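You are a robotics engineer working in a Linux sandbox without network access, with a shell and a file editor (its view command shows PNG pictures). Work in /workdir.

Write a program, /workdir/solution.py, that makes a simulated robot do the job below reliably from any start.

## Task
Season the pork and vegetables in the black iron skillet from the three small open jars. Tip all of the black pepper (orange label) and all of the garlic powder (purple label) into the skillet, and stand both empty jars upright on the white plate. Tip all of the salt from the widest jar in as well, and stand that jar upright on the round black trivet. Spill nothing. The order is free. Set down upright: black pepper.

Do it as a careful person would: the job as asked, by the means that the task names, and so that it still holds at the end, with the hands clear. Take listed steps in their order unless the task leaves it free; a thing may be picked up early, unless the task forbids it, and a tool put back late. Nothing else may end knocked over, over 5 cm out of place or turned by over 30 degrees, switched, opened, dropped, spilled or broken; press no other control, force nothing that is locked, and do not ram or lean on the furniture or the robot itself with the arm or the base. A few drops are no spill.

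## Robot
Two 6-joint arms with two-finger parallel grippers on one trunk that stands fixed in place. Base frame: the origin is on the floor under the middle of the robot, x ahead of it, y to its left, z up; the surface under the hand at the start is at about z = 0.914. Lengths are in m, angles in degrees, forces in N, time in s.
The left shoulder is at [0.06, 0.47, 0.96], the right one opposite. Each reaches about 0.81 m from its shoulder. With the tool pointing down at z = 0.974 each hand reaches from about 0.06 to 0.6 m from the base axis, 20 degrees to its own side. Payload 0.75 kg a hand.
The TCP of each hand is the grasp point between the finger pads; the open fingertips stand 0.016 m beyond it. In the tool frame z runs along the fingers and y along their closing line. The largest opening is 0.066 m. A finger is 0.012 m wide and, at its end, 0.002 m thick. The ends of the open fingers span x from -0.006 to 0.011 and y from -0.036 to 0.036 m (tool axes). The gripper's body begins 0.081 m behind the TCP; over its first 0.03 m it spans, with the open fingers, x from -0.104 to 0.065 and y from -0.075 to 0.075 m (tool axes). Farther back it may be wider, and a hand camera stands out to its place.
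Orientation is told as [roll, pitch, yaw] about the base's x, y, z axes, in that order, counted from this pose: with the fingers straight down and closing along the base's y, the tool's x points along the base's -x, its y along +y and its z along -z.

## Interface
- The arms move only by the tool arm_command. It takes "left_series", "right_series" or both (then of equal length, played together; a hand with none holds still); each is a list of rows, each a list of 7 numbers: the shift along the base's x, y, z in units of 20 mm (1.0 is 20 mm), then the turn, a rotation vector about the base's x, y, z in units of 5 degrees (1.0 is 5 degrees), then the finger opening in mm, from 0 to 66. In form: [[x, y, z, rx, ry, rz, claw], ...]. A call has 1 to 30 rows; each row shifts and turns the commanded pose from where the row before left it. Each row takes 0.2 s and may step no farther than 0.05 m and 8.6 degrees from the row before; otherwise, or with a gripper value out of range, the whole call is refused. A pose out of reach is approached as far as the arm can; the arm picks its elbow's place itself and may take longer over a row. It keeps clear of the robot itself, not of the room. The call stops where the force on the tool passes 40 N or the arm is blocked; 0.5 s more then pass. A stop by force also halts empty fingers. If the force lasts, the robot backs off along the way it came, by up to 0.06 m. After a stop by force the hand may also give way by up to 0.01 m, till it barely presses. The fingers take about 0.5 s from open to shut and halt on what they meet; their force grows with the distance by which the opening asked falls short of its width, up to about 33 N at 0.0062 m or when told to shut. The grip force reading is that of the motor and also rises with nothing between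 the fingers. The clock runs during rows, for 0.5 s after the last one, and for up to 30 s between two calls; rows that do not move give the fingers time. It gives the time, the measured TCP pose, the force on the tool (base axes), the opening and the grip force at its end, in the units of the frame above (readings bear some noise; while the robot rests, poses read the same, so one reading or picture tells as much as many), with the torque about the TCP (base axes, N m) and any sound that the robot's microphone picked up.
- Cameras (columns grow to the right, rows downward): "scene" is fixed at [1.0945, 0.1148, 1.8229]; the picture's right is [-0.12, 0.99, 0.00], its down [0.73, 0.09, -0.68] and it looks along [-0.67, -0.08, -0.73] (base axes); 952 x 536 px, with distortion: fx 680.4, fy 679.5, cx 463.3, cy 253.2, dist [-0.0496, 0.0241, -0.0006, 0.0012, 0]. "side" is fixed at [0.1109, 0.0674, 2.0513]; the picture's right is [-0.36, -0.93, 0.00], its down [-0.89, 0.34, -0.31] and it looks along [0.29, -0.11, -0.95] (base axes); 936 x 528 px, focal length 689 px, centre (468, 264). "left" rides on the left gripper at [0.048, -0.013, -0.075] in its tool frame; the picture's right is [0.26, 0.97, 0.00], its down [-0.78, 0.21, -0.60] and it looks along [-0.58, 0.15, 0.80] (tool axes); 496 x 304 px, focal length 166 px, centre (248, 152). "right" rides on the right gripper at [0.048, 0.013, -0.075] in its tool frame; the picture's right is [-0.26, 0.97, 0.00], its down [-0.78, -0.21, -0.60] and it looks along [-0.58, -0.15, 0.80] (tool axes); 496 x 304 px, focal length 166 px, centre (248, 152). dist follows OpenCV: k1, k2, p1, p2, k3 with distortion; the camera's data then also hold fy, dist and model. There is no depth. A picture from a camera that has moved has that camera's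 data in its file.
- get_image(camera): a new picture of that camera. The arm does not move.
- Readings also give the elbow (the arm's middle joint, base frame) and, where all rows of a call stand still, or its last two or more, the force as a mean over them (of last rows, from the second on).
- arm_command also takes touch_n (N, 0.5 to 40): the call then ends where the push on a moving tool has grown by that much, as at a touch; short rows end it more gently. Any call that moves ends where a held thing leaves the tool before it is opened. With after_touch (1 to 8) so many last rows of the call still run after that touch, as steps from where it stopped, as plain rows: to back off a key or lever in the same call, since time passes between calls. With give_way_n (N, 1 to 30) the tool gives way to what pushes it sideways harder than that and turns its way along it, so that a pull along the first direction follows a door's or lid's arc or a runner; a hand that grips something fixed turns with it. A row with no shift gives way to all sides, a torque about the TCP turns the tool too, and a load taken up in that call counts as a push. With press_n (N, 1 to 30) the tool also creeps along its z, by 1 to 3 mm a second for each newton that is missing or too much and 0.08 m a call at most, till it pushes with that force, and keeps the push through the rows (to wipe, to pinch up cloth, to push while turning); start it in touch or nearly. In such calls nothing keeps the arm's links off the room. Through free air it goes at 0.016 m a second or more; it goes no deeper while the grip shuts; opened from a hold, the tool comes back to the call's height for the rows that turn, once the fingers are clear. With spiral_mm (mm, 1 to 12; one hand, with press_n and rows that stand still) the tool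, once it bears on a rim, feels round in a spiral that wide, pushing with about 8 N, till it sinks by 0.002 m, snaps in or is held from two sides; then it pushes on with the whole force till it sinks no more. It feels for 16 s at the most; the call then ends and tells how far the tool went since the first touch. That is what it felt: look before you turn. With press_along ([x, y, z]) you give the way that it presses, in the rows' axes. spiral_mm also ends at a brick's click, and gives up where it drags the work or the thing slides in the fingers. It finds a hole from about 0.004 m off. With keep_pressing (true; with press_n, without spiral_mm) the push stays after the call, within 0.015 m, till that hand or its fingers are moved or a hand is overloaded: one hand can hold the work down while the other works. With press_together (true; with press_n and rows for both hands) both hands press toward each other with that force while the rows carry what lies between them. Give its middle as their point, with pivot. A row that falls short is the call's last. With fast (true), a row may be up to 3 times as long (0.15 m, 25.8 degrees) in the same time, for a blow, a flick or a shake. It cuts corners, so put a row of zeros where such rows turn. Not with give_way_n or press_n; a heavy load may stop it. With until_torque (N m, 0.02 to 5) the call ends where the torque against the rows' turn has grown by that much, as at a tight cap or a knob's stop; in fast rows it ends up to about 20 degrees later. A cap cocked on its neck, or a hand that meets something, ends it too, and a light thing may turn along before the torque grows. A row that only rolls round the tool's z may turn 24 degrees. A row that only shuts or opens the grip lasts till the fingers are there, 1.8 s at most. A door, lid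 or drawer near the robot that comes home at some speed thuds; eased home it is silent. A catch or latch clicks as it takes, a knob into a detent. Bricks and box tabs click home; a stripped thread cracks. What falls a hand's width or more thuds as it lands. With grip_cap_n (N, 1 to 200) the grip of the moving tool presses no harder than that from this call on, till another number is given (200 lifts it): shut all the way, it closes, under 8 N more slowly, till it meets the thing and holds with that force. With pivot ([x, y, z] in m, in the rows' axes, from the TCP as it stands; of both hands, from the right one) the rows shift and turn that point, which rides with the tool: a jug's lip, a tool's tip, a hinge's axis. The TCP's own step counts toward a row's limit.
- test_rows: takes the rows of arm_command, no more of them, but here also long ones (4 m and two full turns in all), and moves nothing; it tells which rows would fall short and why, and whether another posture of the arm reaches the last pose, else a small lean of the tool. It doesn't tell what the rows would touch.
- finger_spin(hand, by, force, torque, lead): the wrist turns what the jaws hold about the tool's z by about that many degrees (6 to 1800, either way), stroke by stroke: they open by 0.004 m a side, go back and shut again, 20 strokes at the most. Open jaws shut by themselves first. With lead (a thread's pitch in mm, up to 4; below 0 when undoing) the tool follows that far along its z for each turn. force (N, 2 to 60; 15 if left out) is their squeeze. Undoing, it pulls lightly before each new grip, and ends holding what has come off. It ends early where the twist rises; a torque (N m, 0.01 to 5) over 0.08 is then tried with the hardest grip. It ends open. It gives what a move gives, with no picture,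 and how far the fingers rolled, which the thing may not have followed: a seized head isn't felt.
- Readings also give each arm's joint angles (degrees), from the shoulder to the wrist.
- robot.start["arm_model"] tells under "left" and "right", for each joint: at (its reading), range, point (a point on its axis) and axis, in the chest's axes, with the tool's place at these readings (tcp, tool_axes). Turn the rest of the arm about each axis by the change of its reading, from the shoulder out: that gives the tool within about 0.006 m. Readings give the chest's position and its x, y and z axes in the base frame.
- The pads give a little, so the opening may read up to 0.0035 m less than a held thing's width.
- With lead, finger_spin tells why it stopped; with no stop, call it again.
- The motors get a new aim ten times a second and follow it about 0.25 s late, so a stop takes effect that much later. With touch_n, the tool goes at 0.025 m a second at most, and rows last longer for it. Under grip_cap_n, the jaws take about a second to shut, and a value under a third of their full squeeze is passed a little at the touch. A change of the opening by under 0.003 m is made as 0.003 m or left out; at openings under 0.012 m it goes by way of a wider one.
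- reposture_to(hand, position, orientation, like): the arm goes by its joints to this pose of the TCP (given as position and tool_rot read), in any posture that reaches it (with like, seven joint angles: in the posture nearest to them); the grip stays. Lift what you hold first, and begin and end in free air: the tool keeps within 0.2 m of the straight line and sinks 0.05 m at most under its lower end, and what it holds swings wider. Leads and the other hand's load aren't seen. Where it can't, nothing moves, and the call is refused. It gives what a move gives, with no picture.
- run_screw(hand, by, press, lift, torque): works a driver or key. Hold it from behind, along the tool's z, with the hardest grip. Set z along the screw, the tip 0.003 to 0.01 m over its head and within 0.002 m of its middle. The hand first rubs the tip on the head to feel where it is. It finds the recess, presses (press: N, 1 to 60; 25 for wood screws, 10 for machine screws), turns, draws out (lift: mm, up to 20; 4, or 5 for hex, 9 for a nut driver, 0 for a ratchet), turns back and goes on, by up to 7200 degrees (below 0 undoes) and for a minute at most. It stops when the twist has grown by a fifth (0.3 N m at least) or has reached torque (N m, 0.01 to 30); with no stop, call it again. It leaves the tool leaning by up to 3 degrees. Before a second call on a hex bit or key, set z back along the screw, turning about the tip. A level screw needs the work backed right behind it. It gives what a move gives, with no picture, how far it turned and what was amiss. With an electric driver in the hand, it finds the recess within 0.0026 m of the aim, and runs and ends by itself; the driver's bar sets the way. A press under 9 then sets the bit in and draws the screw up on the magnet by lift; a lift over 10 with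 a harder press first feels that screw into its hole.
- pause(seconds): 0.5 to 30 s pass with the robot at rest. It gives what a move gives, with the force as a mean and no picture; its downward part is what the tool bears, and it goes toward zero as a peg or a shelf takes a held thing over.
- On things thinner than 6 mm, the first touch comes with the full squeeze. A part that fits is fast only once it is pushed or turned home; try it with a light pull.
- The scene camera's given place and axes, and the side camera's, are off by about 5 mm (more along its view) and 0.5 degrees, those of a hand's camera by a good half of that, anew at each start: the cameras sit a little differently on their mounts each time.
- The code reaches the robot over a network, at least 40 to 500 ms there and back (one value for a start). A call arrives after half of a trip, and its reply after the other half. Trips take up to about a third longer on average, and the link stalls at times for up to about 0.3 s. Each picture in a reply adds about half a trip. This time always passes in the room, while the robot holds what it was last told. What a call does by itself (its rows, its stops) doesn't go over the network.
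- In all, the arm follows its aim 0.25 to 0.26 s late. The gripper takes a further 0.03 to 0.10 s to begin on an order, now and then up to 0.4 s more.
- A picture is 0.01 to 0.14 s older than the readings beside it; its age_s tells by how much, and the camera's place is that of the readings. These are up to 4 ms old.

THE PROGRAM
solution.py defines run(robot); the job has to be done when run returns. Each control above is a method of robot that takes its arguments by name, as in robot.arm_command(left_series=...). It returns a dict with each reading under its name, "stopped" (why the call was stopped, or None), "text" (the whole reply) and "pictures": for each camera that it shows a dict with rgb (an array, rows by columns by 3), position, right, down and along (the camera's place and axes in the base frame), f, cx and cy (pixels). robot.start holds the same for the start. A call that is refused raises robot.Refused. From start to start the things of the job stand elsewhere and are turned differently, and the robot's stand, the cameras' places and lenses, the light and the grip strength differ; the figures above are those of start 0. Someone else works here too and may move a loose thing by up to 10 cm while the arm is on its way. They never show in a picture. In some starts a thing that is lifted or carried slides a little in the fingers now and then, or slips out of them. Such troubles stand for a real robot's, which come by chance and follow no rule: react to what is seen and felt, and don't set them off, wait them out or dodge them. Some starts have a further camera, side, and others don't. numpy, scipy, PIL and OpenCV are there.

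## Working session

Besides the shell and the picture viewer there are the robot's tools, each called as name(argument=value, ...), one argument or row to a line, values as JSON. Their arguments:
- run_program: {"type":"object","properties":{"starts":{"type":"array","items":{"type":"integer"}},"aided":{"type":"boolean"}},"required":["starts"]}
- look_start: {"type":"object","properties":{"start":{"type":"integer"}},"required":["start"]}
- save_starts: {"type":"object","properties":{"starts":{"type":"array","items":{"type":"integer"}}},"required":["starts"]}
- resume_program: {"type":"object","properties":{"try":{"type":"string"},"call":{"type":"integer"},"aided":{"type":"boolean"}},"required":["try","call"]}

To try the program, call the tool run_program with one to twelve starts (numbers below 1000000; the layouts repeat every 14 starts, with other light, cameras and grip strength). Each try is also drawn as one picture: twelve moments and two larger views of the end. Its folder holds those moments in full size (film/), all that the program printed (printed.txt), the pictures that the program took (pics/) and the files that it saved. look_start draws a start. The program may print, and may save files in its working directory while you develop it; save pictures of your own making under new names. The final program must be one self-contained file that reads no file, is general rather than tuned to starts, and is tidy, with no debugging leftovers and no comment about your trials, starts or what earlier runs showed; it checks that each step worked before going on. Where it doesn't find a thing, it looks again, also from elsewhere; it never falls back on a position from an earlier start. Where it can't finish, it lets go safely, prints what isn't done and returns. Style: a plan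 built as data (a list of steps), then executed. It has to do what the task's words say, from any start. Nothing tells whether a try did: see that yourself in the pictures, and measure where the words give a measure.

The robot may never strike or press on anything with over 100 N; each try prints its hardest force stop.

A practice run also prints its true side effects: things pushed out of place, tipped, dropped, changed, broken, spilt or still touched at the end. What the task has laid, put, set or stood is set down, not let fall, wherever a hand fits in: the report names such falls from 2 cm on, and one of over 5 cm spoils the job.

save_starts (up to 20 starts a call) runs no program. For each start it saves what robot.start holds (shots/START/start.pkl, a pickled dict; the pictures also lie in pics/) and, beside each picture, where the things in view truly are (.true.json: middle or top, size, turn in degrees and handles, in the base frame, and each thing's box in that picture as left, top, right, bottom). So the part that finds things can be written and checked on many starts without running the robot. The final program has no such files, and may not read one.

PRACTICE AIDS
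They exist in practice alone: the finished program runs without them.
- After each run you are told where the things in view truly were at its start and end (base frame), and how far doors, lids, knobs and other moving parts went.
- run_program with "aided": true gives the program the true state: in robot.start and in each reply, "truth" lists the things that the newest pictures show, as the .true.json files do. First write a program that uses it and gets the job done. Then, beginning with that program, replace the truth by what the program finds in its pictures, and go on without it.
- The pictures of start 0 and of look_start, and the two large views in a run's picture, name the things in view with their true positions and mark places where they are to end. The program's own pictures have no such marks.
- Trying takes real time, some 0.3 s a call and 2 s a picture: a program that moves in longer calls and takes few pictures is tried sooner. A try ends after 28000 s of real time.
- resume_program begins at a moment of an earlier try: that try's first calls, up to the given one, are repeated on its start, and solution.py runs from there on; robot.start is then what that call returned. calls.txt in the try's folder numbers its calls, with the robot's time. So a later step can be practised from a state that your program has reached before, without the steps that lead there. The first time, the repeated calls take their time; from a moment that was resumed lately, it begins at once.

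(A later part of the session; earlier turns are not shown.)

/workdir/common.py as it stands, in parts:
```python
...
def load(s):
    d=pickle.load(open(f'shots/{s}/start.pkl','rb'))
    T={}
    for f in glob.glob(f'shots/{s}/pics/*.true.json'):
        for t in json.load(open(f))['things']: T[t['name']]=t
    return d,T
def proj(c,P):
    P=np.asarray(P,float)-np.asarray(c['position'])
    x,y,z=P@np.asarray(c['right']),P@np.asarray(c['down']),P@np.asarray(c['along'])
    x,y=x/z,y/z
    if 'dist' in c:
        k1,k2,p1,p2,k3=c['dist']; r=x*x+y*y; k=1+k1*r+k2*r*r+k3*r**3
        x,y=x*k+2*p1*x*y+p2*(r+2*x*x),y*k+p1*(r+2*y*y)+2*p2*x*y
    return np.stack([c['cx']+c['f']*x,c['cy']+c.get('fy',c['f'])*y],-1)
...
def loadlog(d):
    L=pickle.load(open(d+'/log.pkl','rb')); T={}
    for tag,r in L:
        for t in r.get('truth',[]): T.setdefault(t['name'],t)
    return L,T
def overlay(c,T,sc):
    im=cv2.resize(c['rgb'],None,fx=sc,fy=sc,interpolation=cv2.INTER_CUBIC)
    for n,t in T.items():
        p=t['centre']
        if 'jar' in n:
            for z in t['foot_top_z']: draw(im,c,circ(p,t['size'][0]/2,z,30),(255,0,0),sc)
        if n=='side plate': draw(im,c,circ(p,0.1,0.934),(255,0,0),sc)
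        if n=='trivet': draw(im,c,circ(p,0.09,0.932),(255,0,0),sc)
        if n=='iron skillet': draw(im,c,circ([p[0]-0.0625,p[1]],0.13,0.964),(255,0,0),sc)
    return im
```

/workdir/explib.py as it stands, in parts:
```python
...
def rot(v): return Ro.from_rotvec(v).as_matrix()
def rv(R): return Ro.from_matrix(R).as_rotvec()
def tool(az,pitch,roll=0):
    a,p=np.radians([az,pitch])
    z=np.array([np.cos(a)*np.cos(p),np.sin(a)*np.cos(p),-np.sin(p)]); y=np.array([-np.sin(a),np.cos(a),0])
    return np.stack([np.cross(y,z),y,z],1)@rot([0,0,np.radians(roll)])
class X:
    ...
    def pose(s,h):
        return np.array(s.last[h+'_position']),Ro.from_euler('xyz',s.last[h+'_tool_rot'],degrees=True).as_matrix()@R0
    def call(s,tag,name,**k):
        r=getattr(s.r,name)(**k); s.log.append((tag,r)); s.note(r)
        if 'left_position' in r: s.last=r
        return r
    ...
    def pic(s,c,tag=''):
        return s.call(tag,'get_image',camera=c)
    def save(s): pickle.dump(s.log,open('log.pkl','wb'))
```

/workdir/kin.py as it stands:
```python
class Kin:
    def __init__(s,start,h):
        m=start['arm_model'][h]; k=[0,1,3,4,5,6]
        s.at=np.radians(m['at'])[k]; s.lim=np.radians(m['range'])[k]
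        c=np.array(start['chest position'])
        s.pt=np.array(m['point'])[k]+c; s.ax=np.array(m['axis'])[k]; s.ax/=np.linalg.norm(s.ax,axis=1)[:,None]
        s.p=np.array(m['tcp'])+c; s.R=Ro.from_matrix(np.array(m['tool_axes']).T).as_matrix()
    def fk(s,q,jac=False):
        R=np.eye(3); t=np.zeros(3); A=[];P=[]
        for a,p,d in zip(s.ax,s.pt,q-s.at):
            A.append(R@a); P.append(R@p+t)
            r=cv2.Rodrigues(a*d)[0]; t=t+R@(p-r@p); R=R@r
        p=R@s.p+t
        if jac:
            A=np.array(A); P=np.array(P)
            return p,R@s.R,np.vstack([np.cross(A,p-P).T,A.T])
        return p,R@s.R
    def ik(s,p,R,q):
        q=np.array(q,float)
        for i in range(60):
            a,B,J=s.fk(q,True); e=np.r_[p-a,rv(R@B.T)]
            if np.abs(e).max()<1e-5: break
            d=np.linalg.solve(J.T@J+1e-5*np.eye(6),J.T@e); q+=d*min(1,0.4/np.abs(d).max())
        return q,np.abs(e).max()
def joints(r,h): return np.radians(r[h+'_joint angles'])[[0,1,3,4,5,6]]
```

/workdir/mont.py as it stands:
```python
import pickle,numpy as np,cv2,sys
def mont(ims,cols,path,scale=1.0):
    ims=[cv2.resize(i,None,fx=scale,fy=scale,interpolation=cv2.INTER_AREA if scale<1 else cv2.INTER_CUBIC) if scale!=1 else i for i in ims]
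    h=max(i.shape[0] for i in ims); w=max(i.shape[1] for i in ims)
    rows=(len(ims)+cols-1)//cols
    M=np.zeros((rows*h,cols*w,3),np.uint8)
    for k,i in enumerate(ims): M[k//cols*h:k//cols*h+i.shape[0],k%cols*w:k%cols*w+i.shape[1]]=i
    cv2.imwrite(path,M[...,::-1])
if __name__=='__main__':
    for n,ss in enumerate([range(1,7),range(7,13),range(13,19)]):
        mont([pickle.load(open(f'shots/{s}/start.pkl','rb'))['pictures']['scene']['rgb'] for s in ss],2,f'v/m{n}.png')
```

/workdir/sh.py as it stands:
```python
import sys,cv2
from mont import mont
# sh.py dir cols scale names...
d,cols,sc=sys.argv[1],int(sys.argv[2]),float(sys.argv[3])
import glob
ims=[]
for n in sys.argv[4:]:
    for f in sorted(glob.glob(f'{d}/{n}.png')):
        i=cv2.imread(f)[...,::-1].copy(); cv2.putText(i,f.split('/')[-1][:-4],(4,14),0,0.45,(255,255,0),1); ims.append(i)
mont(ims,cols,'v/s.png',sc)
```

```bash
cd /workdir; cat > mv.py <<'E'
PLAY=np.radians([0.12,1.05,0.55,0.15,0.15,0.15])
OUT=open('out.txt','w')
def P(*a): print(*a,file=OUT,flush=True)
class Y(X):
    def __init__(s,robot):
        super().__init__(robot); s.K={h:Kin(robot.start,h) for h in('left','right')}; s.s={h:np.zeros(6) for h in s.K}
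    def path(s,h,poses,tag,claw=None,step=0.03,dstep=7,**k):
        K=s.K[h]; q=joints(s.last,h); p0,Ra=s.pose(h); q,_=K.ik(p0,Ra,q)
        if claw is not None: s.claw[h]=claw
        c=s.s[h].copy(); cp,cR=K.fk(q+c); rows=[]
        for p,R in poses:
            d=np.array(p)-p0; w=rv(R@Ra.T)
            n=int(max(1,np.ceil(np.linalg.norm(d)/step),np.ceil(np.degrees(np.linalg.norm(w))/dstep)))
            for i in range(1,n+1):
                q2,e=K.ik(p0+d*i/n,rot(w*i/n)@Ra,q)
                dq=q2-q; c=np.clip(c+dq*8,-PLAY,PLAY); q=q2
                a,B=K.fk(q+c); dd=a-cp; ww=rv(B@cR.T)
                m=int(max(1,np.ceil(np.linalg.norm(dd)/0.048),np.ceil(np.degrees(np.linalg.norm(ww))/8.4)))
                rows+=[[*map(float,dd/m/0.02),*map(float,np.degrees(ww)/m/5),s.claw[h]]]*m; cp,cR=a,B
            p0,Ra=np.array(p),R
        for i in range(0,len(rows),30): r=s.call(tag,'arm_command',**{h+'_series':rows[i:i+30]},**k)
        s.s[h]=c; a,Q=s.pose(h)
        P(tag,'t',r['t'],'err',np.round((a-p)*1000,1),np.round(np.degrees(rv(Q@R.T)),1),'F',r[h+'_contact_force'],'w',r[h+'_width'],r[h+'_grasp_force'],'q',r[h+'_joint angles'],r['stopped'],[l for l in r['text'].split('\n') if 'reach' in l or 'sound' in l or 'heard' in l])
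        return r
    def to(s,h,p,R,tag,tol=0.003,**k):
        for i in range(3):
            r=s.path(h,[(p,R)],tag,**k)
            if np.linalg.norm(s.pose(h)[0]-p)<tol: break
        return r
    def tr(s,n):
        s.pic('side','tr'); t=s.truth[n]; P('   ',t, 'tcp',s.last['left_position'],s.last['right_position']); return np.array(t['centre'])
E
cat > exp3.py <<'E'
def run(robot):
    x=Y(robot)
    try:
      for h,n,dst,zs,sg in(('left','black pepper jar','side plate',0.009,1),('right','coarse salt jar','trivet',0.018,-1)):
        J=np.array(x.truth[n]['centre']); g=np.array([J[0],J[1],0.965]); sh=np.array([0.06,0.47*sg])
        rad=lambda p:np.degrees(np.arctan2(p[1]-sh[1],p[0]-sh[0]))
        K=x.K[h]
        for dl in(-25,-15,-10,10,15,25):
            q,e=K.ik(g,tool(rad(g)+dl,45),np.radians([0,10,90,0,30,0])); P(dl,np.degrees(q),e)
        az=rad(g)+18*sg
        q,e=K.ik(g,tool(az,45),np.radians([0,10,90,0,30,0])); q,e=K.ik(g+[0,0,0.12],tool(az,45),q); P(np.degrees(q))
        q2,e=K.ik(g+[0,0,0.12],tool(az,45,10),q); sgn=np.sign(q2[5]-q[5])*-np.sign(q[5]); P('sgn',sgn)
        R=tool(az,45,180); u=np.array([np.cos(np.radians(az)),np.sin(np.radians(az)),0])
        hov=g-0.05*u+[0,0,0.12]
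        x.path(h,[(hov,tool(az,45)),(hov,tool(az,45,90*sgn)),(hov,R)],'hov'); x.pic(h,'hov')
        x.to(h,g-0.045*u+[0,0,0.045],R,'pre'); x.pic(h,'pre')
        x.to(h,g-0.02*u+[0,0,0.02],R,'pre2',step=0.01); x.pic(h,'pre2')
        x.to(h,g,R,'at',step=0.01); x.pic(h,'at')
        r=x.call('close','arm_command',**{h+'_series':[[0]*7]*3}); x.claw[h]=0; P(r['text']); x.pic(h,'held'); x.tr(n)
        x.path(h,[(g+[0,0,0.11],R)],'lift',step=0.02); x.pic(h,'lift'); x.tr(n)
        S=np.array(x.truth['iron skillet']['centre'])-[0.0625,0,0]; S[2]=1.05
        a2=rad(S)+18*sg
        x.to(h,S,tool(a2,45,180),'over',tol=0.008); x.pic(h,'over')
        a3=rad(S)
        for be,ro in((35,30),(25,60),(15,80),(10,95),(8,110),(5,125),(3,145),(0,180),(-10,180)):
            x.path(h,[(S,tool(a3 if ro>50 else a2,be,sgn*(180-ro)))],f'pour{be}_{ro}',dstep=4); x.pic(h,'pour'); x.tr(n)
            if ro in(95,125,180): x.pic('scene','pour')
        x.path(h,[(S,tool(a3,10,sgn*90)),(S+[0,0,0.02],tool(a2,45,sgn*170)),(S+[0,0,0.03],tool(a2,45,180))],'back'); x.pic(h,'back')
        D=np.array(x.truth[dst]['centre']); D[2]=0.965+zs
        R=tool(rad(D)+18*sg,45,180)
        x.path(h,[(D+[0,0,0.1],R)],'overdst'); x.pic(h,'overdst')
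        x.to(h,D+[0,0,0.015],R,'low'); x.pic(h,'low'); x.tr(n)
        for z in(0.008,0.002,-0.004):
            x.path(h,[(D+[0,0,z],R)],'down',step=0.004); x.tr(n)
        r=x.call('open','arm_command',**{h+'_series':[[0]*6+[66]]*3}); x.claw[h]=66; x.tr(n)
        x.path(h,[(D-0.07*R[:,2],R),(D-0.07*R[:,2]+[0,0,0.1],R)],'away',step=0.02); x.pic(h,'away'); x.pic('scene','end')
    finally: x.save()
E
cat explib.py kin.py mv.py exp3.py > solution.py
```

```text
(no output)
```

run_program(
  starts=[5],
  aided=true,
)

```text
start 5: the program ran to its end; ended at 190 s after 138 calls; force stops 2, the hardest at 40 N; side effects: pepper jar tipped; pepper jar was dropped, not set down; picture: runs/005_start5/film.png
truly, at the start (base frame, m): coarse salt jar middle [0.612, -0.306, 0.954], turned -109.0 degrees; iron skillet middle [0.573, -0.05, 0.945], turned 0.0 degrees; trivet middle [0.47, -0.33, 0.923], turned -91.0 degrees; garlic powder jar middle [0.612, 0.12, 0.957], turned 27.0 degrees; side plate middle [0.442, 0.233, 0.924], turned 78.0 degrees; black pepper jar middle [0.608, 0.351, 0.957], turned -29.0 degrees; oven mode dial middle [0.317, -0.68, 0.812], turned to 0.0 degrees (shut 0.0, open 270.0); rice glass middle [0.49, -0.8, 0.96], turned -90.0 degrees; rear left burner knob middle [0.669, -0.543, 0.925], turned to 0.0 degrees (shut 0.0, open 150.0)
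truly, at the end (base frame, m): coarse salt jar middle [0.495, -0.278, 0.972], turned -98.0 degrees; iron skillet middle [0.573, -0.05, 0.945], turned 0.0 degrees; trivet middle [0.47, -0.33, 0.923], turned -91.0 degrees; garlic powder jar middle [0.612, 0.12, 0.957], turned 27.0 degrees; side plate middle [0.442, 0.233, 0.924], turned 78.0 degrees; black pepper jar middle [0.426, 0.236, 0.94], turned 46.0 degrees; onion piece middle [0.521, -0.105, 0.925], turned -80.0 degrees; smoked pork chunk middle [0.471, -0.101, 0.928], turned -90.0 degrees; smoked pork chunk middle [0.509, -0.003, 0.928], turned -90.0 degrees; onion piece middle [0.539, -0.096, 0.922], turned -90.0 degrees; carrot slice middle [0.46, -0.05, 0.925], turned -90.0 degrees; coarse salt cap middle [0.72, -0.33, 0.922], turned -90.0 degrees; garlic powder cap middle [0.72, -0.23, 0.922], turned -90.0 degrees; onion sliver middle [0.561, -0.031, 0.923], turned -90.0 degrees; black pepper cap middle [0.72, -0.15, 0.922], turned -90.0 degrees; pepper mill crank middle [0.815, -0.394, 1.047], turned to 0.0 degrees (shut 0.0, open 360.0)
truly, parts that move: oven mode dial turns from 0 (shut) to 270 (open) degrees: 0 at the start, 0 to 0 on the way, 0 at the end; rear left burner knob turns from 0 (shut) to 150 (open) degrees: 0 at the start, 0 to 0 on the way, 0 at the end; top drawer slides from 0 (shut) to 475 (open) mm: 0 at the start, 0 to 0 on the way, 0 at the end; pepper mill crank turns from 0 (shut) to 360 (open) degrees: 0 at the start, 0 to 0 on the way, 0 at the end
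```

```bash
cd /workdir; grep -v -E '^(left|right)_|^chest|^t:' runs/005_start5/out.txt | sed -e "s/'name': '[a-z ]*', //; s/'size': [^]]*\], //; s/'box': [^]]*\]//; s/'foot_top_z/'ft/; s/, 0.0, /, /" | cut -c1-235; ls runs/005_start5/pics/*.png | xargs -n1 basename | grep -v side | tr '\n' ' '
```

```text
-25 [  4.3918  20.2043  92.2688  41.908   35.017  -60.9233] 2.715817992783322e-06
-15 [  7.3234  18.3014  95.2412  32.1241  26.9201 -43.6737] 2.1624158433894067e-06
-10 [  8.9196  17.6943  96.1787  23.8236  23.7802 -31.564 ] 4.083848487157482e-08
10 [ 15.5828  17.6965  96.1793 -23.8218  23.7813  31.4746] 4.878497739870917e-08
15 [ 17.1783  18.3048  95.2413 -32.1219  26.9216  43.5836] 1.7883821457480828e-06
25 [ 20.1084  20.2098  92.2669 -41.9052  35.0191  60.8316] 2.023233475333191e-06
[ 18.0981  13.6699  78.4599 -22.6883  47.774   33.0178]
sgn 1.0
hov t 9.2 err [  0.5  -0.9 -10.3] [0.1 2.2 0.3] F [-15.2, 6.2, -8.1] w 0.066 0.1 q [21.1, 6.2, 89.7, -25.2, 47.5, -142.1] None []
pre t 11.7 err [-2.   1.4  0.7] [ 0.   0.5 -0.3] F [2.6, -2.0, 7.9] w 0.066 0.1 q [20.6, 8.2, 100.3, -33.2, 34.5, -132.6] None []
pre2 t 14.2 err [-1.2 -0.2 -1.9] [ 0.2  0.  -0. ] F [-15.8, 4.7, -1.1] w 0.066 0.1 q [19.4, 14.1, 97.8, -36.0, 30.9, -130.0] None []
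at t 16.5 err [-1.1  0.3  1. ] [ 0.5 -0.3 -0.1] F [-15.7, 3.3, -0.3] w 0.066 0.1 q [18.3, 18.6, 94.8, -37.3, 29.2, -129.3] None []
left joints allow a turn about the tool's z of: [40.0, -300.0]
    {'centre': [0.608, 0.354, 0.958], 'yaw': -28.0, 'tilt': 2, 'ft': [0.914, 1.002]} tcp [0.6085, 0.3515, 0.9659] [0.3002, -0.4698, 1.1586]
lift t 22.8 err [ 3.7 -1.5 -4.3] [0.  0.4 0.1] F [-0.9, 1.9, -10.3] w 0.0369 23.1 q [18.2, 14.8, 79.4, -23.5, 46.2, -145.7] None []
    {'centre': [0.61, 0.351, 1.063], 'yaw': -28.0, 'tilt': 2, 'ft': [1.019, 1.107]} tcp [0.6117, 0.3495, 1.0707] [0.3002, -0.4698, 1.1585]
over t 28.2 err [-1.7 -1.9 -4.8] [ 0.1  0.  -0.2] F [-19.3, 26.4, -9.7] w 0.0369 22.5 q [53.8, 49.1, 26.4, -17.7, 63.0, -155.5] None []
pour35_30 t 30.4 err [ -1.6  -2.  -11.8] [ 21.7  -2.2 -16.8] F [-19.6, 28.9, -10.9] w 0.0369 23.0 q [53.8, 47.2, 31.7, -18.4, 59.3, -149.9] stopped in row 3 (left hand): the force on the tool passed its limit at 40 N (the readings are 
    {'centre': [0.509, -0.049, 1.03], 'yaw': -62.0, 'tilt': 5, 'ft': [0.985, 1.076]} tcp [0.5089, -0.052, 1.0382] [0.3002, -0.4698, 1.1585]
pour25_60 t 33.7 err [  0.5  -2.3 -33.3] [ 41.5 -12.1 -13.6] F [-20.6, 28.0, -8.1] w 0.0369 23.3 q [52.9, 45.7, 38.5, -16.1, 53.4, -144.8] stopped in row 4 (left hand): the force on the tool passed its limit at 40 N (the readings are f
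    {'centre': [0.511, -0.05, 1.009], 'yaw': -60.0, 'tilt': 11, 'ft': [0.962, 1.056]} tcp [0.511, -0.0523, 1.0167] [0.3002, -0.4698, 1.1585]
pour15_80 t 39.9 err [  2.6  -3.5 -27.5] [ 5.   0.6 -0.6] F [14.9, -21.2, -3.0] w 0.0369 23.2 q [49.3, 33.9, 73.0, -11.6, 2.3, -91.2] None []
    {'centre': [0.513, -0.057, 1.019], 'yaw': -17.0, 'tilt': 69, 'ft': [0.979, 1.06]} tcp [0.5131, -0.0535, 1.0225] [0.3002, -0.4698, 1.1585]
pour10_95 t 42.8 err [  2.2  -3.6 -26. ] [17.3 -6.9 -4.1] F [13.7, -21.9, -3.1] w 0.0369 23.4 q [49.2, 33.7, 73.5, -12.4, 1.4, -89.6] None ["left hand out of reach, approached as far as the arm can: row 1 (row 1: the arm can't take tha
    {'centre': [0.512, -0.057, 1.021], 'yaw': -16.0, 'tilt': 70, 'ft': [0.981, 1.061]} tcp [0.5127, -0.0536, 1.024] [0.3002, -0.4698, 1.1585]
pour8_110 t 47.9 err [ 1.5 -0.8  0.5] [ 0.5 -0.3  1.7] F [15.1, -15.9, -2.6] w 0.0369 23.3 q [49.8, 32.2, 77.9, 12.1, -12.1, -82.1] None []
    {'centre': [0.514, -0.055, 1.052], 'yaw': 4.0, 'tilt': 99, 'ft': [1.021, 1.083]} tcp [0.512, -0.0508, 1.0505] [0.3002, -0.4698, 1.1584]
pour5_125 t 51.5 err [-1.9  0.5  1. ] [-0.1  0.4  0.4] F [5.4, -7.3, 4.1] w 0.0369 23.2 q [49.4, 32.1, 80.1, 2.6, -17.1, -57.2] None []
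    {'centre': [0.512, -0.052, 1.053], 'yaw': 7.0, 'tilt': 111, 'ft': [1.018, 1.088]} tcp [0.5086, -0.0495, 1.051] [0.3002, -0.4698, 1.1584]
pour3_145 t 55.9 err [1.3 2.2 4. ] [ 0.4 -0.5  1.2] F [1.4, -2.0, 6.4] w 0.0369 22.9 q [49.4, 32.5, 80.4, 4.6, -19.9, -40.0] None []
    {'centre': [0.516, -0.05, 1.057], 'yaw': 8.0, 'tilt': 123, 'ft': [1.014, 1.101]} tcp [0.5118, -0.0478, 1.054] [0.3002, -0.4698, 1.1584]
pour0_180 t 60.3 err [-0.1 -0.7  1.3] [0.1 0.3 1.3] F [2.5, -1.8, 5.0] w 0.0369 23.1 q [49.7, 33.6, 80.9, 4.7, -24.3, -4.1] None []
    {'centre': [0.518, -0.05, 1.056], 'yaw': -2.0, 'tilt': 134, 'ft': [1.006, 1.105]} tcp [0.5104, -0.0507, 1.0513] [0.3002, -0.4698, 1.1584]
pour-10_180 t 64.2 err [-1.3 -0.8  0.3] [-0.3  0.5  0. ] F [1.4, -3.0, 5.8] w 0.0369 23.4 q [49.4, 37.3, 81.9, 0.7, -39.1, 0.0] None []
    {'centre': [0.517, -0.049, 1.055], 'yaw': -8.0, 'tilt': 144, 'ft': [1.005, 1.106]} tcp [0.5092, -0.0508, 1.0503] [0.3002, -0.4698, 1.1584]
back t 71.1 err [  1.   -1.5 -33.2] [-70.5  31.2  26. ] F [2.2, -1.3, -4.2] w 0.0369 23.5 q [48.0, 32.0, 74.2, -79.0, -3.9, -16.3] None ["left hand out of reach, approached as far as the arm can: row 16 (row 16: the arm can't take that
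overdst t 74.6 err [  32.1 -112.3   15.7] [-32.7   9.2   1.8] F [14.2, -12.2, 1.9] w 0.0369 23.1 q [39.3, 5.2, 93.0, -175.5, -29.3, 38.8] None ['left hand out of reach, approached as far as the arm can: row 8 (row 8: joint 4 at its end
low t 76.7 err [  30.5 -100.7   91.4] [-30.4   9.2   1.3] F [14.7, -11.7, 4.3] w 0.0369 23.2 q [38.4, 4.2, 95.2, -175.4, -29.3, 36.3] None ['left hand out of reach, approached as far as the arm can: row 1 (row 1: joint 4 at its end (1 
low t 78.0 err [ 29.6 -92.3  86.5] [-28.6   8.9   0.7] F [14.3, -11.9, 3.4] w 0.0369 23.1 q [37.8, 3.5, 96.7, -175.4, -29.3, 34.3] None ['left hand out of reach, approached as far as the arm can: row 1 (row 1: joint 4 at its end (1 is 
low t 79.3 err [ 28.7 -84.8  81.9] [-26.8   8.5   0. ] F [14.1, -11.6, 3.1] w 0.0369 23.6 q [37.3, 2.9, 98.0, -175.6, -29.3, 32.4] None ['left hand out of reach, approached as far as the arm can: row 1 (row 1: joint 4 at its end (1 is 
    {'centre': [0.472, 0.146, 1.067], 'yaw': -44.0, 'tilt': 31, 'ft': [1.016, 1.118]} tcp [0.4707, 0.1482, 1.0709] [0.3002, -0.4698, 1.1584]
down t 84.2 err [ 25.5 -68.8  75.1] [-23.8   7.8  -1.1] F [14.5, -11.1, 3.2] w 0.0369 23.3 q [36.1, 1.6, 101.8, -175.8, -28.0, 28.8] None []
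    {'centre': [0.469, 0.162, 1.053], 'yaw': -46.0, 'tilt': 28, 'ft': [1.002, 1.104]} tcp [0.4675, 0.1642, 1.0571] [0.3002, -0.4698, 1.1584]
down t 86.3 err [ 26.6 -64.5  79.2] [-23.3   7.2  -1.6] F [14.6, -12.0, 3.2] w 0.0369 23.0 q [35.6, 1.3, 102.6, -175.4, -27.3, 27.2] None ['left hand out of reach, approached as far as the arm can: row 2 (row 2: joint 4 at its end (1 i
    {'centre': [0.47, 0.167, 1.051], 'yaw': -47.0, 'tilt': 27, 'ft': [1.0, 1.102]} tcp [0.4686, 0.1685, 1.0552] [0.3002, -0.4698, 1.1584]
down t 88.8 err [ 23.8 -59.4  86.1] [-22.6   6.5  -2. ] F [13.8, -11.0, 3.4] w 0.0369 22.7 q [35.4, 0.2, 103.9, -176.0, -26.8, 26.6] None ['left hand out of reach, approached as far as the arm can: row 3 (row 3: joint 4 at its end (1 i
    {'centre': [0.467, 0.172, 1.052], 'yaw': -47.0, 'tilt': 26, 'ft': [1.001, 1.103]} tcp [0.4658, 0.1736, 1.0561] [0.3002, -0.4698, 1.1583]
    {'centre': [0.426, 0.236, 0.94], 'yaw': 46.0, 'tilt': 90, 'ft': [0.914, 0.966]} tcp [0.4663, 0.1744, 1.0575] [0.3002, -0.4698, 1.1583]
away t 93.3 err [ 67.9 -62.9 -57.3] [-22.3   4.9  -3. ] F [13.2, -10.4, 2.1] w 0.066 0.1 q [34.8, -2.1, 105.3, -175.4, -26.4, 24.3] None ['left hand out of reach, approached as far as the arm can: row 1 (row 1: joint 4 at its end (1 is
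-25 [ 24.1332  22.8675  88.042  -40.3092  36.0347  58.7412] 1.951382395839109e-06
-15 [ 21.298   20.9347  91.1345 -30.4668  28.0995  41.6345] 8.902405101628604e-06
-10 [ 19.758   20.3201  92.1076 -22.4085  25.0702  29.8645] 1.5190034550449204e-07
10 [ 13.3381  20.3183  92.1066  22.3841  25.0712 -29.9359] 8.979301936325927e-08
15 [ 11.7975  20.9321  91.1337  30.4444  28.1008 -41.7081] 5.321962067478365e-06
25 [  8.961   22.8633  88.0426  40.2927  36.036  -58.8208] 2.62443803370485e-06
[ 22.1906  16.7767  73.9545 -22.0613  48.9906  32.0581]
sgn -1.0
hov t 104.3 err [ -0.2   0.7 -10.8] [-0.2  2.1 -0.1] F [-10.6, -6.9, -3.1] w 0.066 0.0 q [25.0, 8.8, 86.3, -24.6, 47.9, -143.0] None []
pre t 106.6 err [-2.5 -0.9 -0.4] [-0.4  0.5 -0.1] F [1.0, 1.4, 6.8] w 0.066 0.0 q [24.9, 11.0, 96.7, -33.0, 35.6, -133.0] None []
pre2 t 109.3 err [-0.2  0.4 -0.2] [ 0.1 -0.2  0.1] F [-14.1, -5.0, 1.3] w 0.066 0.1 q [23.2, 16.7, 93.7, -34.1, 31.5, -132.2] None []
at t 111.8 err [-0.9 -0.8 -0.4] [ 0.1 -0.2 -0. ] F [-15.7, -5.7, 0.7] w 0.066 0.0 q [22.1, 21.2, 90.9, -34.7, 29.7, -131.8] None []
right joints allow a turn about the tool's z of: [300.0, -40.0]
stops so far: 2, the hardest at 40 N
    {'centre': [0.613, -0.308, 0.954], 'yaw': -109.0, 'tilt': 0, 'ft': [0.914, 0.994]} tcp [0.4602, 0.1842, 1.0665] [0.6133, -0.3059, 0.9649]
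lift t 118.1 err [ 2.   1.3 -7.9] [-0.3  0.7 -0.1] F [1.5, -0.3, -9.3] w 0.0507 23.2 q [22.3, 17.8, 75.6, -23.0, 47.2, -146.7] None []
    {'centre': [0.613, -0.307, 1.057], 'yaw': -110.0, 'tilt': 1, 'ft': [1.017, 1.098]} tcp [0.46, 0.1841, 1.067] [0.614, -0.3047, 1.0671]
over t 122.6 err [-0.8 -1.2  4.6] [0.1 0.2 0. ] F [-14.3, -16.8, -8.3] w 0.0507 22.7 q [48.1, 25.3, 66.6, -21.9, 47.6, -148.0] None []
pour35_30 t 126.0 err [ 0.6  0.3 -8.5] [-1.1  0.1 -0.9] F [16.3, 17.9, 0.4] w 0.0507 23.5 q [49.7, 22.9, 77.7, -39.6, 34.5, -100.9] None []
    {'centre': [0.513, -0.05, 1.031], 'yaw': -104.0, 'tilt': 24, 'ft': [0.983, 1.079]} tcp [0.4598, 0.1845, 1.0678] [0.5111, -0.0497, 1.0415]
pour25_60 t 130.4 err [-1.2  0.2  0. ] [-0.5  0.  -1. ] F [14.6, 16.4, -2.1] w 0.0507 22.9 q [43.6, 18.0, 89.8, -12.7, 7.9, -107.1] None []
    {'centre': [0.507, -0.043, 1.039], 'yaw': -113.0, 'tilt': 52, 'ft': [0.987, 1.09]} tcp [0.4598, 0.1846, 1.0682] [0.5093, -0.0498, 1.05]
pour15_80 t 134.1 err [ 0.8 -2.   2.8] [ 0.3  0.2 -1. ] F [2.9, 2.0, 4.7] w 0.0507 23.5 q [43.1, 17.9, 96.4, 6.6, -9.3, -105.9] None []
    {'centre': [0.509, -0.041, 1.043], 'yaw': -145.0, 'tilt': 73, 'ft': [0.998, 1.089]} tcp [0.4597, 0.1847, 1.0688] [0.5113, -0.052, 1.0528]
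pour10_95 t 137.4 err [0.1 0.  2.5] [ 0.1 -0.3 -0.5] F [1.7, 2.1, 5.7] w 0.0507 23.2 q [43.3, 18.8, 98.7, 2.7, -17.9, -87.6] None []
    {'centre': [0.509, -0.038, 1.045], 'yaw': -176.0, 'tilt': 87, 'ft': [1.006, 1.084]} tcp [0.4597, 0.1847, 1.0691] [0.5106, -0.05, 1.0525]
pour8_110 t 141.7 err [ 0.5 -0.6 -0.8] [-0.1  0.  -1. ] F [1.7, 1.1, 6.6] w 0.0507 23.0 q [43.3, 19.4, 99.6, 3.8, -20.9, -73.5] None []
    {'centre': [0.51, -0.038, 1.045], 'yaw': 164.0, 'tilt': 98, 'ft': [1.002, 1.088]} tcp [0.4595, 0.1848, 1.0692] [0.511, -0.0506, 1.0492]
pour5_125 t 145.2 err [-0.8  1.4 -0.5] [-0.1 -0.2 -0.3] F [2.9, 2.2, 5.2] w 0.0507 23.1 q [43.3, 20.3, 100.6, 1.5, -26.0, -56.5] None []
    {'centre': [0.509, -0.037, 1.046], 'yaw': 154.0, 'tilt': 109, 'ft': [0.997, 1.095]} tcp [0.4594, 0.1848, 1.0695] [0.5097, -0.0486, 1.0495]
pour3_145 t 149.6 err [-0.2 -0.7  0.2] [-0.2  0.3 -0.9] F [1.8, 2.5, 4.6] w 0.0507 22.6 q [43.4, 20.5, 101.3, 2.9, -28.4, -37.4] None []
    {'centre': [0.512, -0.04, 1.05], 'yaw': 147.0, 'tilt': 121, 'ft': [0.999, 1.101]} tcp [0.4594, 0.1847, 1.0699] [0.5103, -0.0507, 1.0502]
pour0_180 t 153.9 err [ 0.9 -0.7  1.1] [-0.   0.1 -1.4] F [3.5, 0.3, 5.9] w 0.0507 22.9 q [43.5, 21.6, 101.7, 3.4, -33.3, -2.9] None []
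    {'centre': [0.516, -0.043, 1.053], 'yaw': 143.0, 'tilt': 132, 'ft': [1.001, 1.105]} tcp [0.4593, 0.1847, 1.0701] [0.5114, -0.0507, 1.0511]
pour-10_180 t 157.7 err [-2.1  2.6  0.7] [0.1 0.3 0.1] F [1.1, 3.1, 6.0] w 0.0507 22.6 q [43.4, 25.9, 102.6, 0.3, -48.3, 0.0] None []
    {'centre': [0.513, -0.04, 1.053], 'yaw': 147.0, 'tilt': 142, 'ft': [1.0, 1.106]} tcp [0.4593, 0.1847, 1.0703] [0.5084, -0.0474, 1.0507]
back t 164.7 err [  1.7   1.2 -29.4] [ 65.   21.9 -23.5] F [3.4, 2.4, -4.6] w 0.0507 23.0 q [41.3, 18.3, 92.5, -83.0, -5.2, -20.3] None ["right hand out of reach, approached as far as the arm can: row 17 (row 17: the arm can't take tha
overdst t 168.0 err [ 22.6 132.2  13.3] [35.6  3.5  1.2] F [15.4, 10.1, 1.1] w 0.0507 23.1 q [31.3, -0.8, 99.3, -175.6, -28.8, 41.5] None ['right hand out of reach, approached as far as the arm can: row 6 (row 6: joint 4 at its end (1 
low t 169.9 err [ 21.4 122.2  92.5] [33.8  3.6  1.8] F [15.4, 10.2, 0.4] w 0.0507 22.2 q [30.3, -1.5, 100.7, -174.9, -29.0, 38.5] None ['right hand out of reach, approached as far as the arm can: row 1 (row 1: joint 4 at its end (1 is 
low t 171.1 err [ 19.7 113.4  86.4] [32.   3.9  1.9] F [12.5, 8.1, 0.3] w 0.0507 22.7 q [29.6, -2.1, 102.0, -175.3, -29.3, 37.2] None ['right hand out of reach, approached as far as the arm can: row 1 (row 1: joint 4 at its end (1 is a
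low t 172.4 err [ 19.1 103.6  81.8] [30.3  3.9  2.6] F [16.0, 9.3, -0.1] w 0.0507 22.6 q [28.5, -2.7, 103.1, -174.6, -29.5, 34.3] None ['right hand out of reach, approached as far as the arm can: row 1 (row 1: joint 4 at its end (1 is 
    {'centre': [0.494, -0.22, 1.075], 'yaw': -107.0, 'tilt': 32, 'ft': [1.023, 1.127]} tcp [0.4593, 0.1848, 1.0709] [0.4891, -0.2264, 1.0798]
down t 178.0 err [17.3 75.1 65.7] [24.8  4.1  3.4] F [14.8, 8.5, 0.6] w 0.0507 22.8 q [25.8, -3.7, 107.6, -175.2, -28.7, 28.5] None ['right hand out of reach, approached as far as the arm can: row 3 (row 3: joint 4 at its end (1 is at 
    {'centre': [0.492, -0.249, 1.052], 'yaw': -105.0, 'tilt': 27, 'ft': [1.001, 1.103]} tcp [0.4593, 0.1848, 1.0711] [0.4873, -0.2549, 1.0567]
down t 180.4 err [14.7 67.9 79.5] [23.9  2.5  4.6] F [14.6, 9.0, 2.6] w 0.0507 22.3 q [25.1, -5.5, 108.6, -175.0, -28.2, 26.2] None ['right hand out of reach, approached as far as the arm can: row 3 (row 3: joint 4 at its end (1 is at 
    {'centre': [0.49, -0.256, 1.059], 'yaw': -103.0, 'tilt': 26, 'ft': [1.009, 1.11]} tcp [0.4591, 0.1849, 1.0712] [0.4847, -0.2621, 1.0645]
down t 183.9 err [10.6 48.1 81.2] [20.9  1.1  5.7] F [13.8, 7.9, 3.1] w 0.0507 22.8 q [23.1, -7.6, 111.8, -175.0, -26.9, 21.8] None ['right hand out of reach, approached as far as the arm can: row 9 (row 9: joint 4 at its end (1 is at 
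    {'centre': [0.486, -0.277, 1.055], 'yaw': -101.0, 'tilt': 23, 'ft': [1.006, 1.104]} tcp [0.4591, 0.1849, 1.0713] [0.4806, -0.2819, 1.0602]
    {'centre': [0.495, -0.278, 0.972], 'yaw': -98.0, 'tilt': 0, 'ft': [0.932, 1.012]} tcp [0.4591, 0.1849, 1.0713] [0.4812, -0.2832, 1.0611]
away t 188.6 err [ 58.6  44.8 -68.3] [20.6  0.2  5.8] F [15.2, 7.2, 2.2] w 0.0657 0.1 q [22.8, -8.5, 112.4, -175.2, -26.6, 21.3] None ['right hand out of reach, approached as far as the arm can: row 1 (row 1: joint 4 at its end (1 is a
000_left.png 000_right.png 000_scene.png 004_left.png 006_left.png 009_left.png 011_left.png 014_left.png 017_left.png 021_left.png 023_left.png 027_left.png 031_left.png 034_left.png 036_scene.png 038_left.png 042_left.png 044_scene.png 046_left.png 050_left.png 052_scene.png 054_left.png 056_scene.png 058_left.png 061_left.png 066_left.png 080_left.png 082_scene.png 086_right.png 088_right.png 091_right.png 093_right.png 095_right.png 099_right.png 103_right.png 105_right.png 109_right.png 112_right.png 116_right.png 118_scene.png 120_right.png 123_right.png 125_scene.png 127_right.png 130_right.png 133_scene.png 135_right.png 137_scene.png 139_right.png 141_right.png 146_right.png 160_right.png 161_scene.png 
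```

```bash
cd /workdir; python3 sh.py runs/005_start5/pics 5 0.77 004_left 006_left 009_left 011_left 014_left 021_left 031_left 038_left 042_left 046_left 050_left 054_left 058_left 086_right 088_right 091_right 093_right 095_right 103_right 112_right 116_right 120_right 123_right 127_right 130_right
```

```text
(no output)
```

View /workdir/v/s.png

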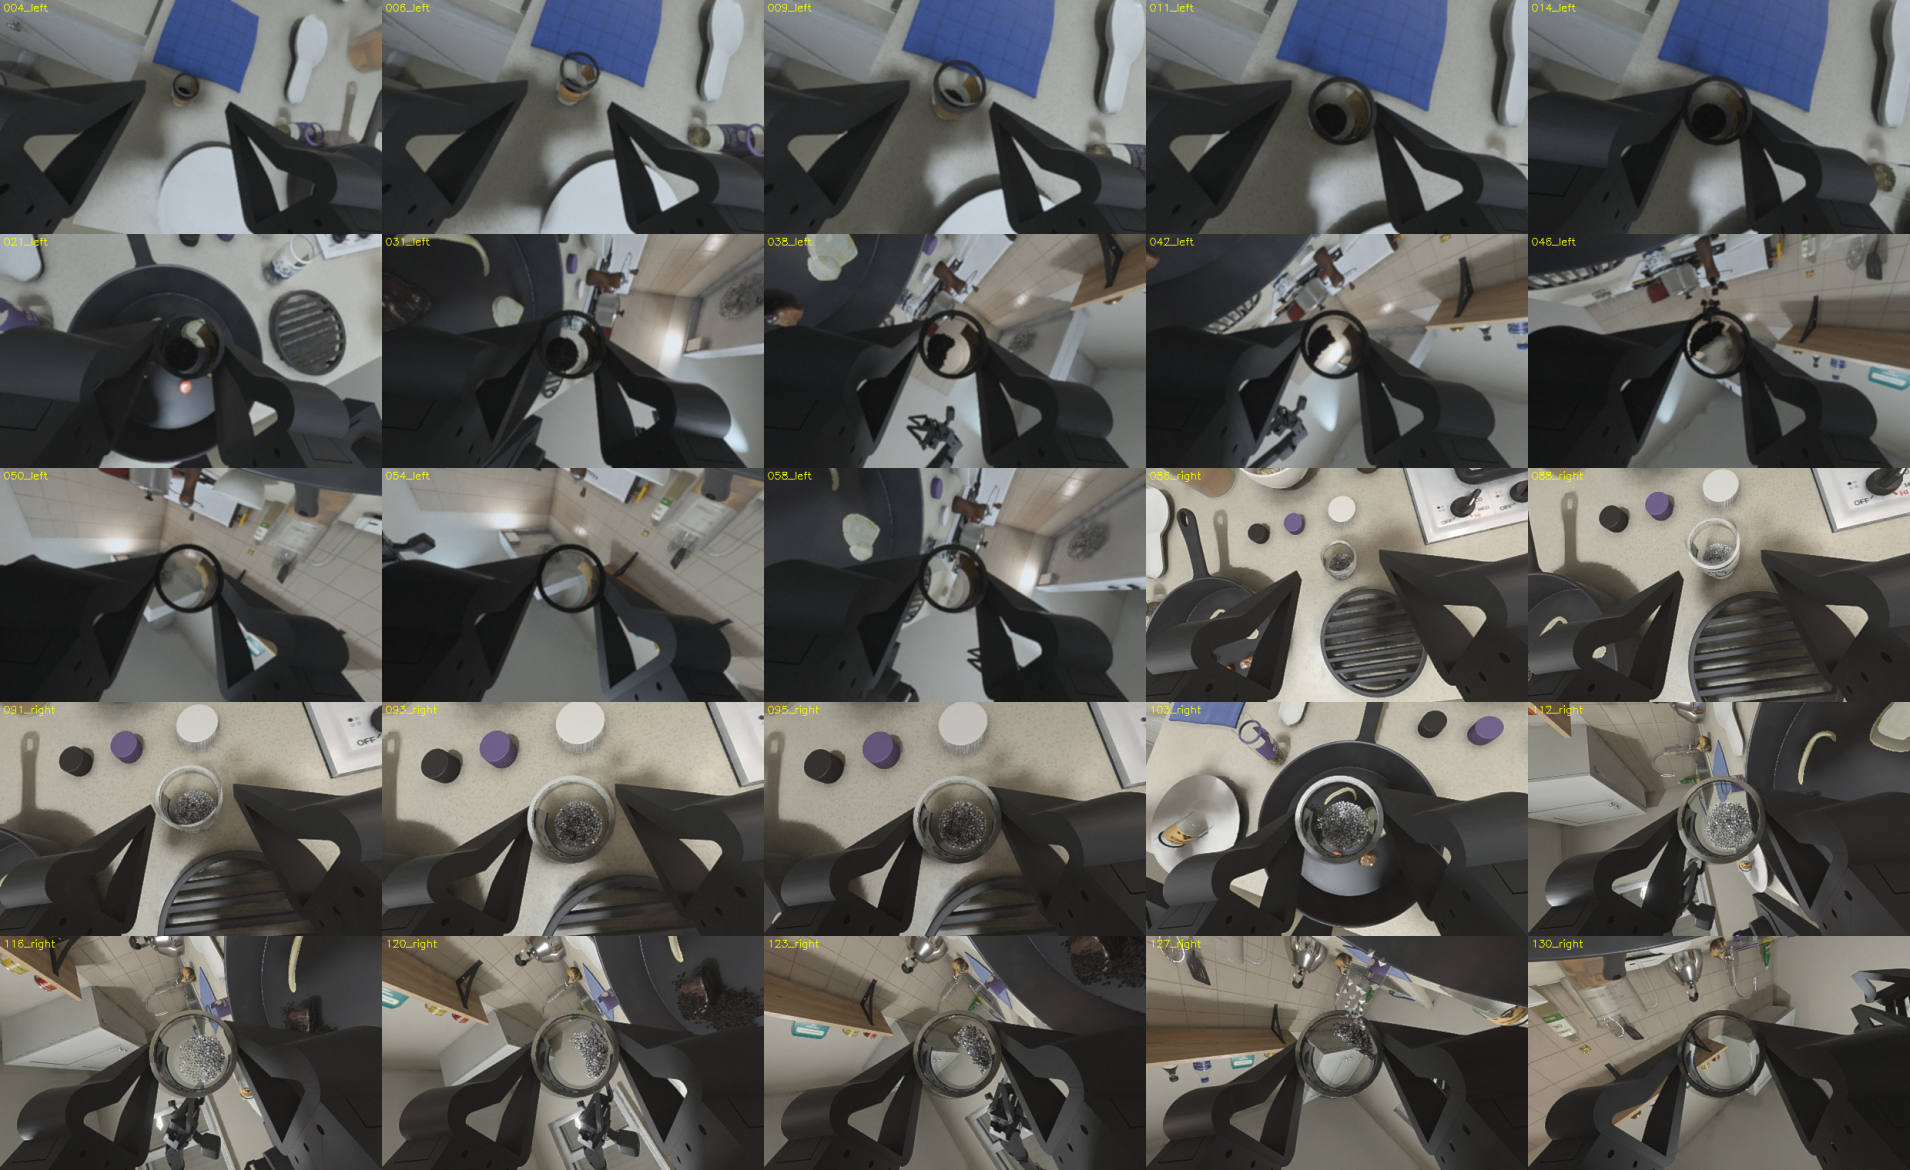

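```bash
cd /workdir; python3 - <<'E'
from common import *
L,T=loadlog('runs/005_start5')
ims=[]
pics=[(tag,c,r['pictures'][c]) for tag,r in L for c in r['pictures']]
sc=[p for t,c,p in pics if c=='scene']; sd=[p for t,c,p in pics if c=='side']
for c in [sc[3],sc[4],sc[8],sc[-1],sd[-1]]:
    u,v=proj(c,[0.49,-0.05,0.98]); ims.append(cv2.resize(cv2.getRectSubPix(c['rgb'],(240,200),(float(u),float(v))),None,fx=2.4,fy=2.4,interpolation=cv2.INTER_CUBIC))
c=[p for t,c,p in pics if c=='right' and t=='pre'][0]
ims.append(cv2.resize(c['rgb'][10:130,160:304],None,fx=4,fy=4,interpolation=cv2.INTER_CUBIC))
mont(ims,3,'v/s.png')
E
```

```text
(no output)
```

View /workdir/v/s.png

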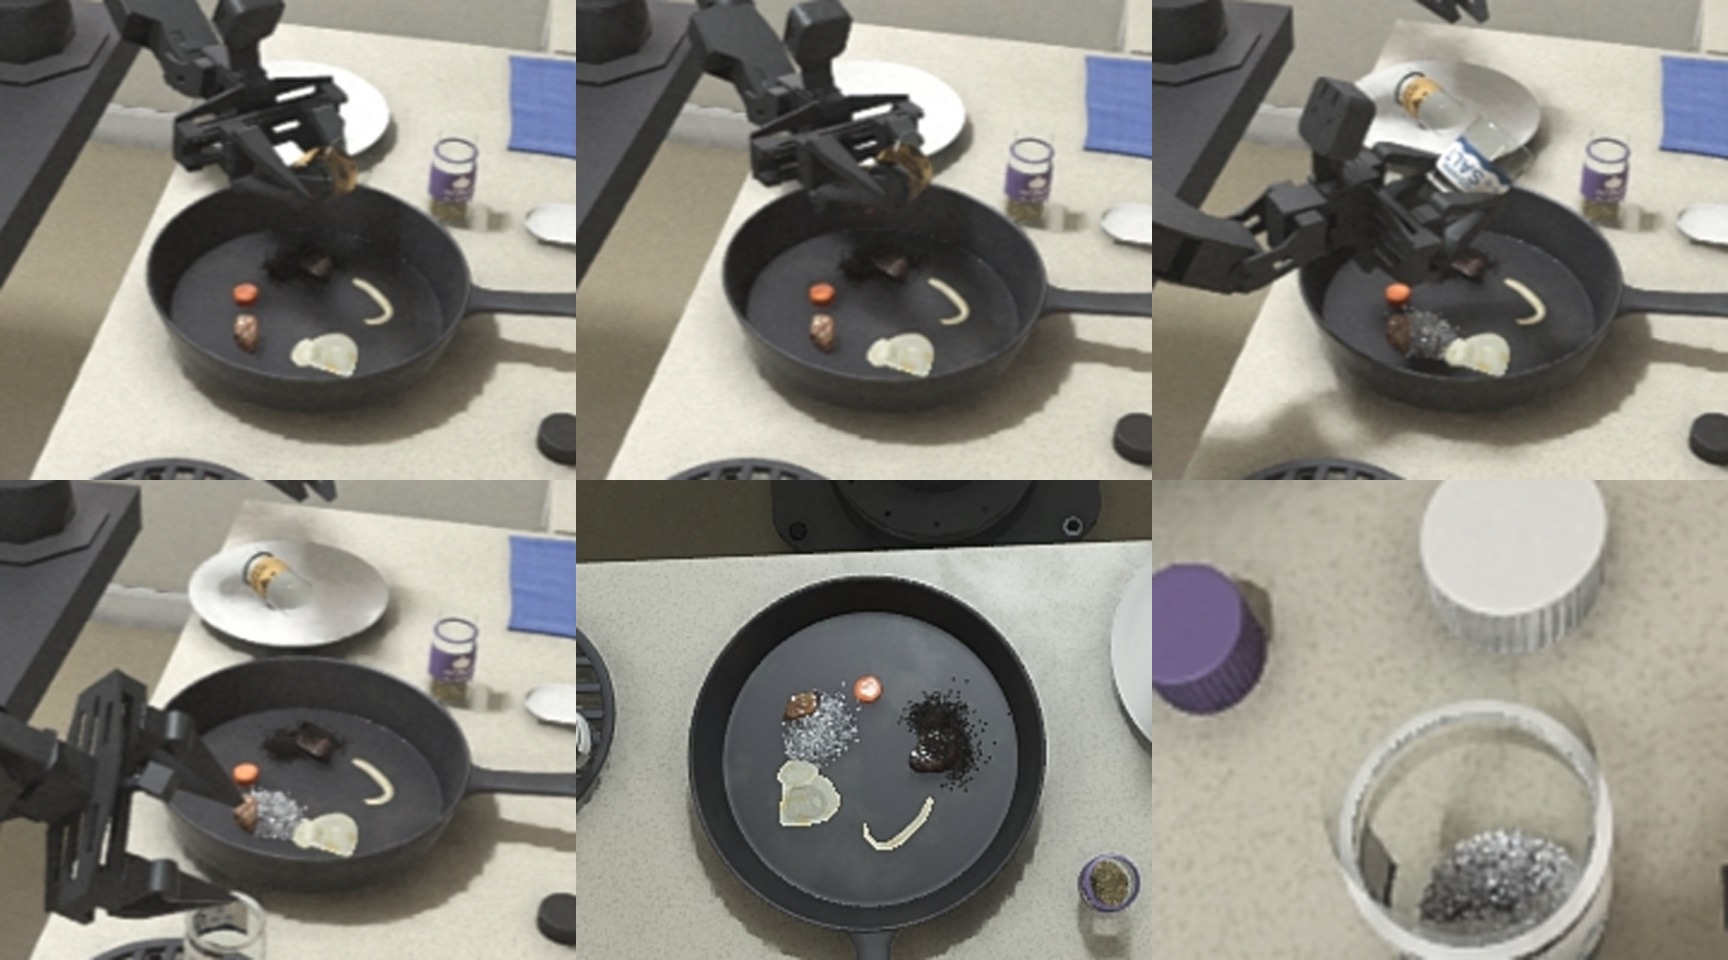

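```bash
cd /workdir; cat > geo.py <<'E'
from common import *
import os
from scipy.ndimage import map_coordinates
S=sorted(map(int,os.listdir('shots')))
def samp(im,uv): return map_coordinates(im,[uv[...,1],uv[...,0]],order=1,mode='nearest')
def fit(c,feat,p,z,rs,dr,kind,span=0.024):
    a=np.linspace(0,2*np.pi,64,endpoint=False); U=np.stack([np.cos(a),np.sin(a),0*a],1)
    best=None; ctr=np.array([p[0],p[1],z])
    for sp,n in((span,17),(0.003,9),(0.0008,5)):
        g=np.linspace(-sp,sp,n); G=np.stack(np.meshgrid(g,g,[0],indexing='ij'),-1).reshape(-1,3)+ctr
        res=[]
        for r in rs:
            f=lambda rr:samp(feat,proj(c,G[:,None]+rr*U))
            if kind=='ridge': m=f(r); s=np.tanh(np.minimum(m-f(r-dr),m-f(r+dr))/0.3).mean(1)
            else: s=np.tanh((f(r-dr)-f(r+dr))/0.6).mean(1)
            res.append(s)
        res=np.array(res); i,j=np.unravel_index(res.argmax(),res.shape); ctr=G[j]
    return ctr,rs[i],res.max()
for name,z,rs,dr,kind,sg in(('black pepper jar',0.988,np.arange(0.016,0.0215,0.0003),0.004,'ridge',-1),('garlic powder jar',0.988,np.arange(0.016,0.0215,0.0003),0.004,'ridge',0),('coarse salt jar',0.982,np.arange(0.022,0.028,0.0003),0.004,'ridge',1),('iron skillet',0.964,np.arange(0.124,0.136,0.001),0.002,'edge',-1),('side plate',0.934,np.arange(0.096,0.104,0.0005),0.002,'edge',1),('trivet',0.932,np.arange(0.086,0.094,0.0005),0.002,'edge',-1)):
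    A=[];B=[];R=[]
    for s in S:
        d,T=load(s)
        for cam in('scene','side'):
            c=d['pictures'][cam]; L=np.log(c['rgb']+15.)
            feat=sg*L.mean(2) if sg else 2*(L[...,2]-L[...,1])
            p=np.array(T[name]['centre'])-([0.0625,0,0] if 'skil' in name else 0)
            ctr,r,sc=fit(c,feat,p,z,rs,dr,kind)
            v=(ctr-c['position']); v=v[:2]/v[2]
            A+=[[1,0,v[0]],[0,1,v[1]]]; B+=list(ctr[:2]-p[:2]); R.append((r,sc))
    A,B,R=map(np.array,(A,B,R)); x=np.linalg.lstsq(A,B,rcond=None)[0]
    print(name,'dx,dy',x[:2],'z',z-x[2],'res',np.std(B-A@x),'max',np.abs(B-A@x).max(),'r',np.median(R[:,0]),R[:,0].std(),'score',np.percentile(R[:,1],[0,10,50]))
E
time python3 geo.py
```

```text
black pepper jar dx,dy [-0.0004 -0.0004] z 0.9829557081802414 res 0.007775918829864351 max 0.02592692316174445 r 0.017200000000000007 0.0008792610533851755 score [0.025  0.1972 0.4897]
garlic powder jar dx,dy [-0.0011 -0.0012] z 0.9808916025304811 res 0.0061706082572866965 max 0.020142074402516953 r 0.017350000000000008 0.0006129386184602861 score [0.0271 0.2325 0.5047]
coarse salt jar dx,dy [-0.0009 -0.0015] z 0.9770199199311964 res 0.006283981215770811 max 0.02326747431149161 r 0.024400000000000012 0.0007286588708030706 score [0.0796 0.2191 0.5143]
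iron skillet dx,dy [-0.0023 -0.0014] z 0.9606173902069831 res 0.006376602158326602 max 0.02038649145111105 r 0.128 0.0014347800354061258 score [0.4317 0.499  0.6136]
side plate dx,dy [-0.0018 -0.0007] z 0.9314642654504416 res 0.006286191444131531 max 0.023603542256249308 r 0.1 0.0006287077520597314 score [0.3771 0.489  0.5928]
trivet dx,dy [-0.0002 -0.0023] z 0.9257383467280786 res 0.00676961685986579 max 0.02413993105617996 r 0.09 0.0007825239612944776 score [0.4427 0.5066 0.6087]
real	0m40.959s
user	0m40.122s
sys	0m0.784s
```

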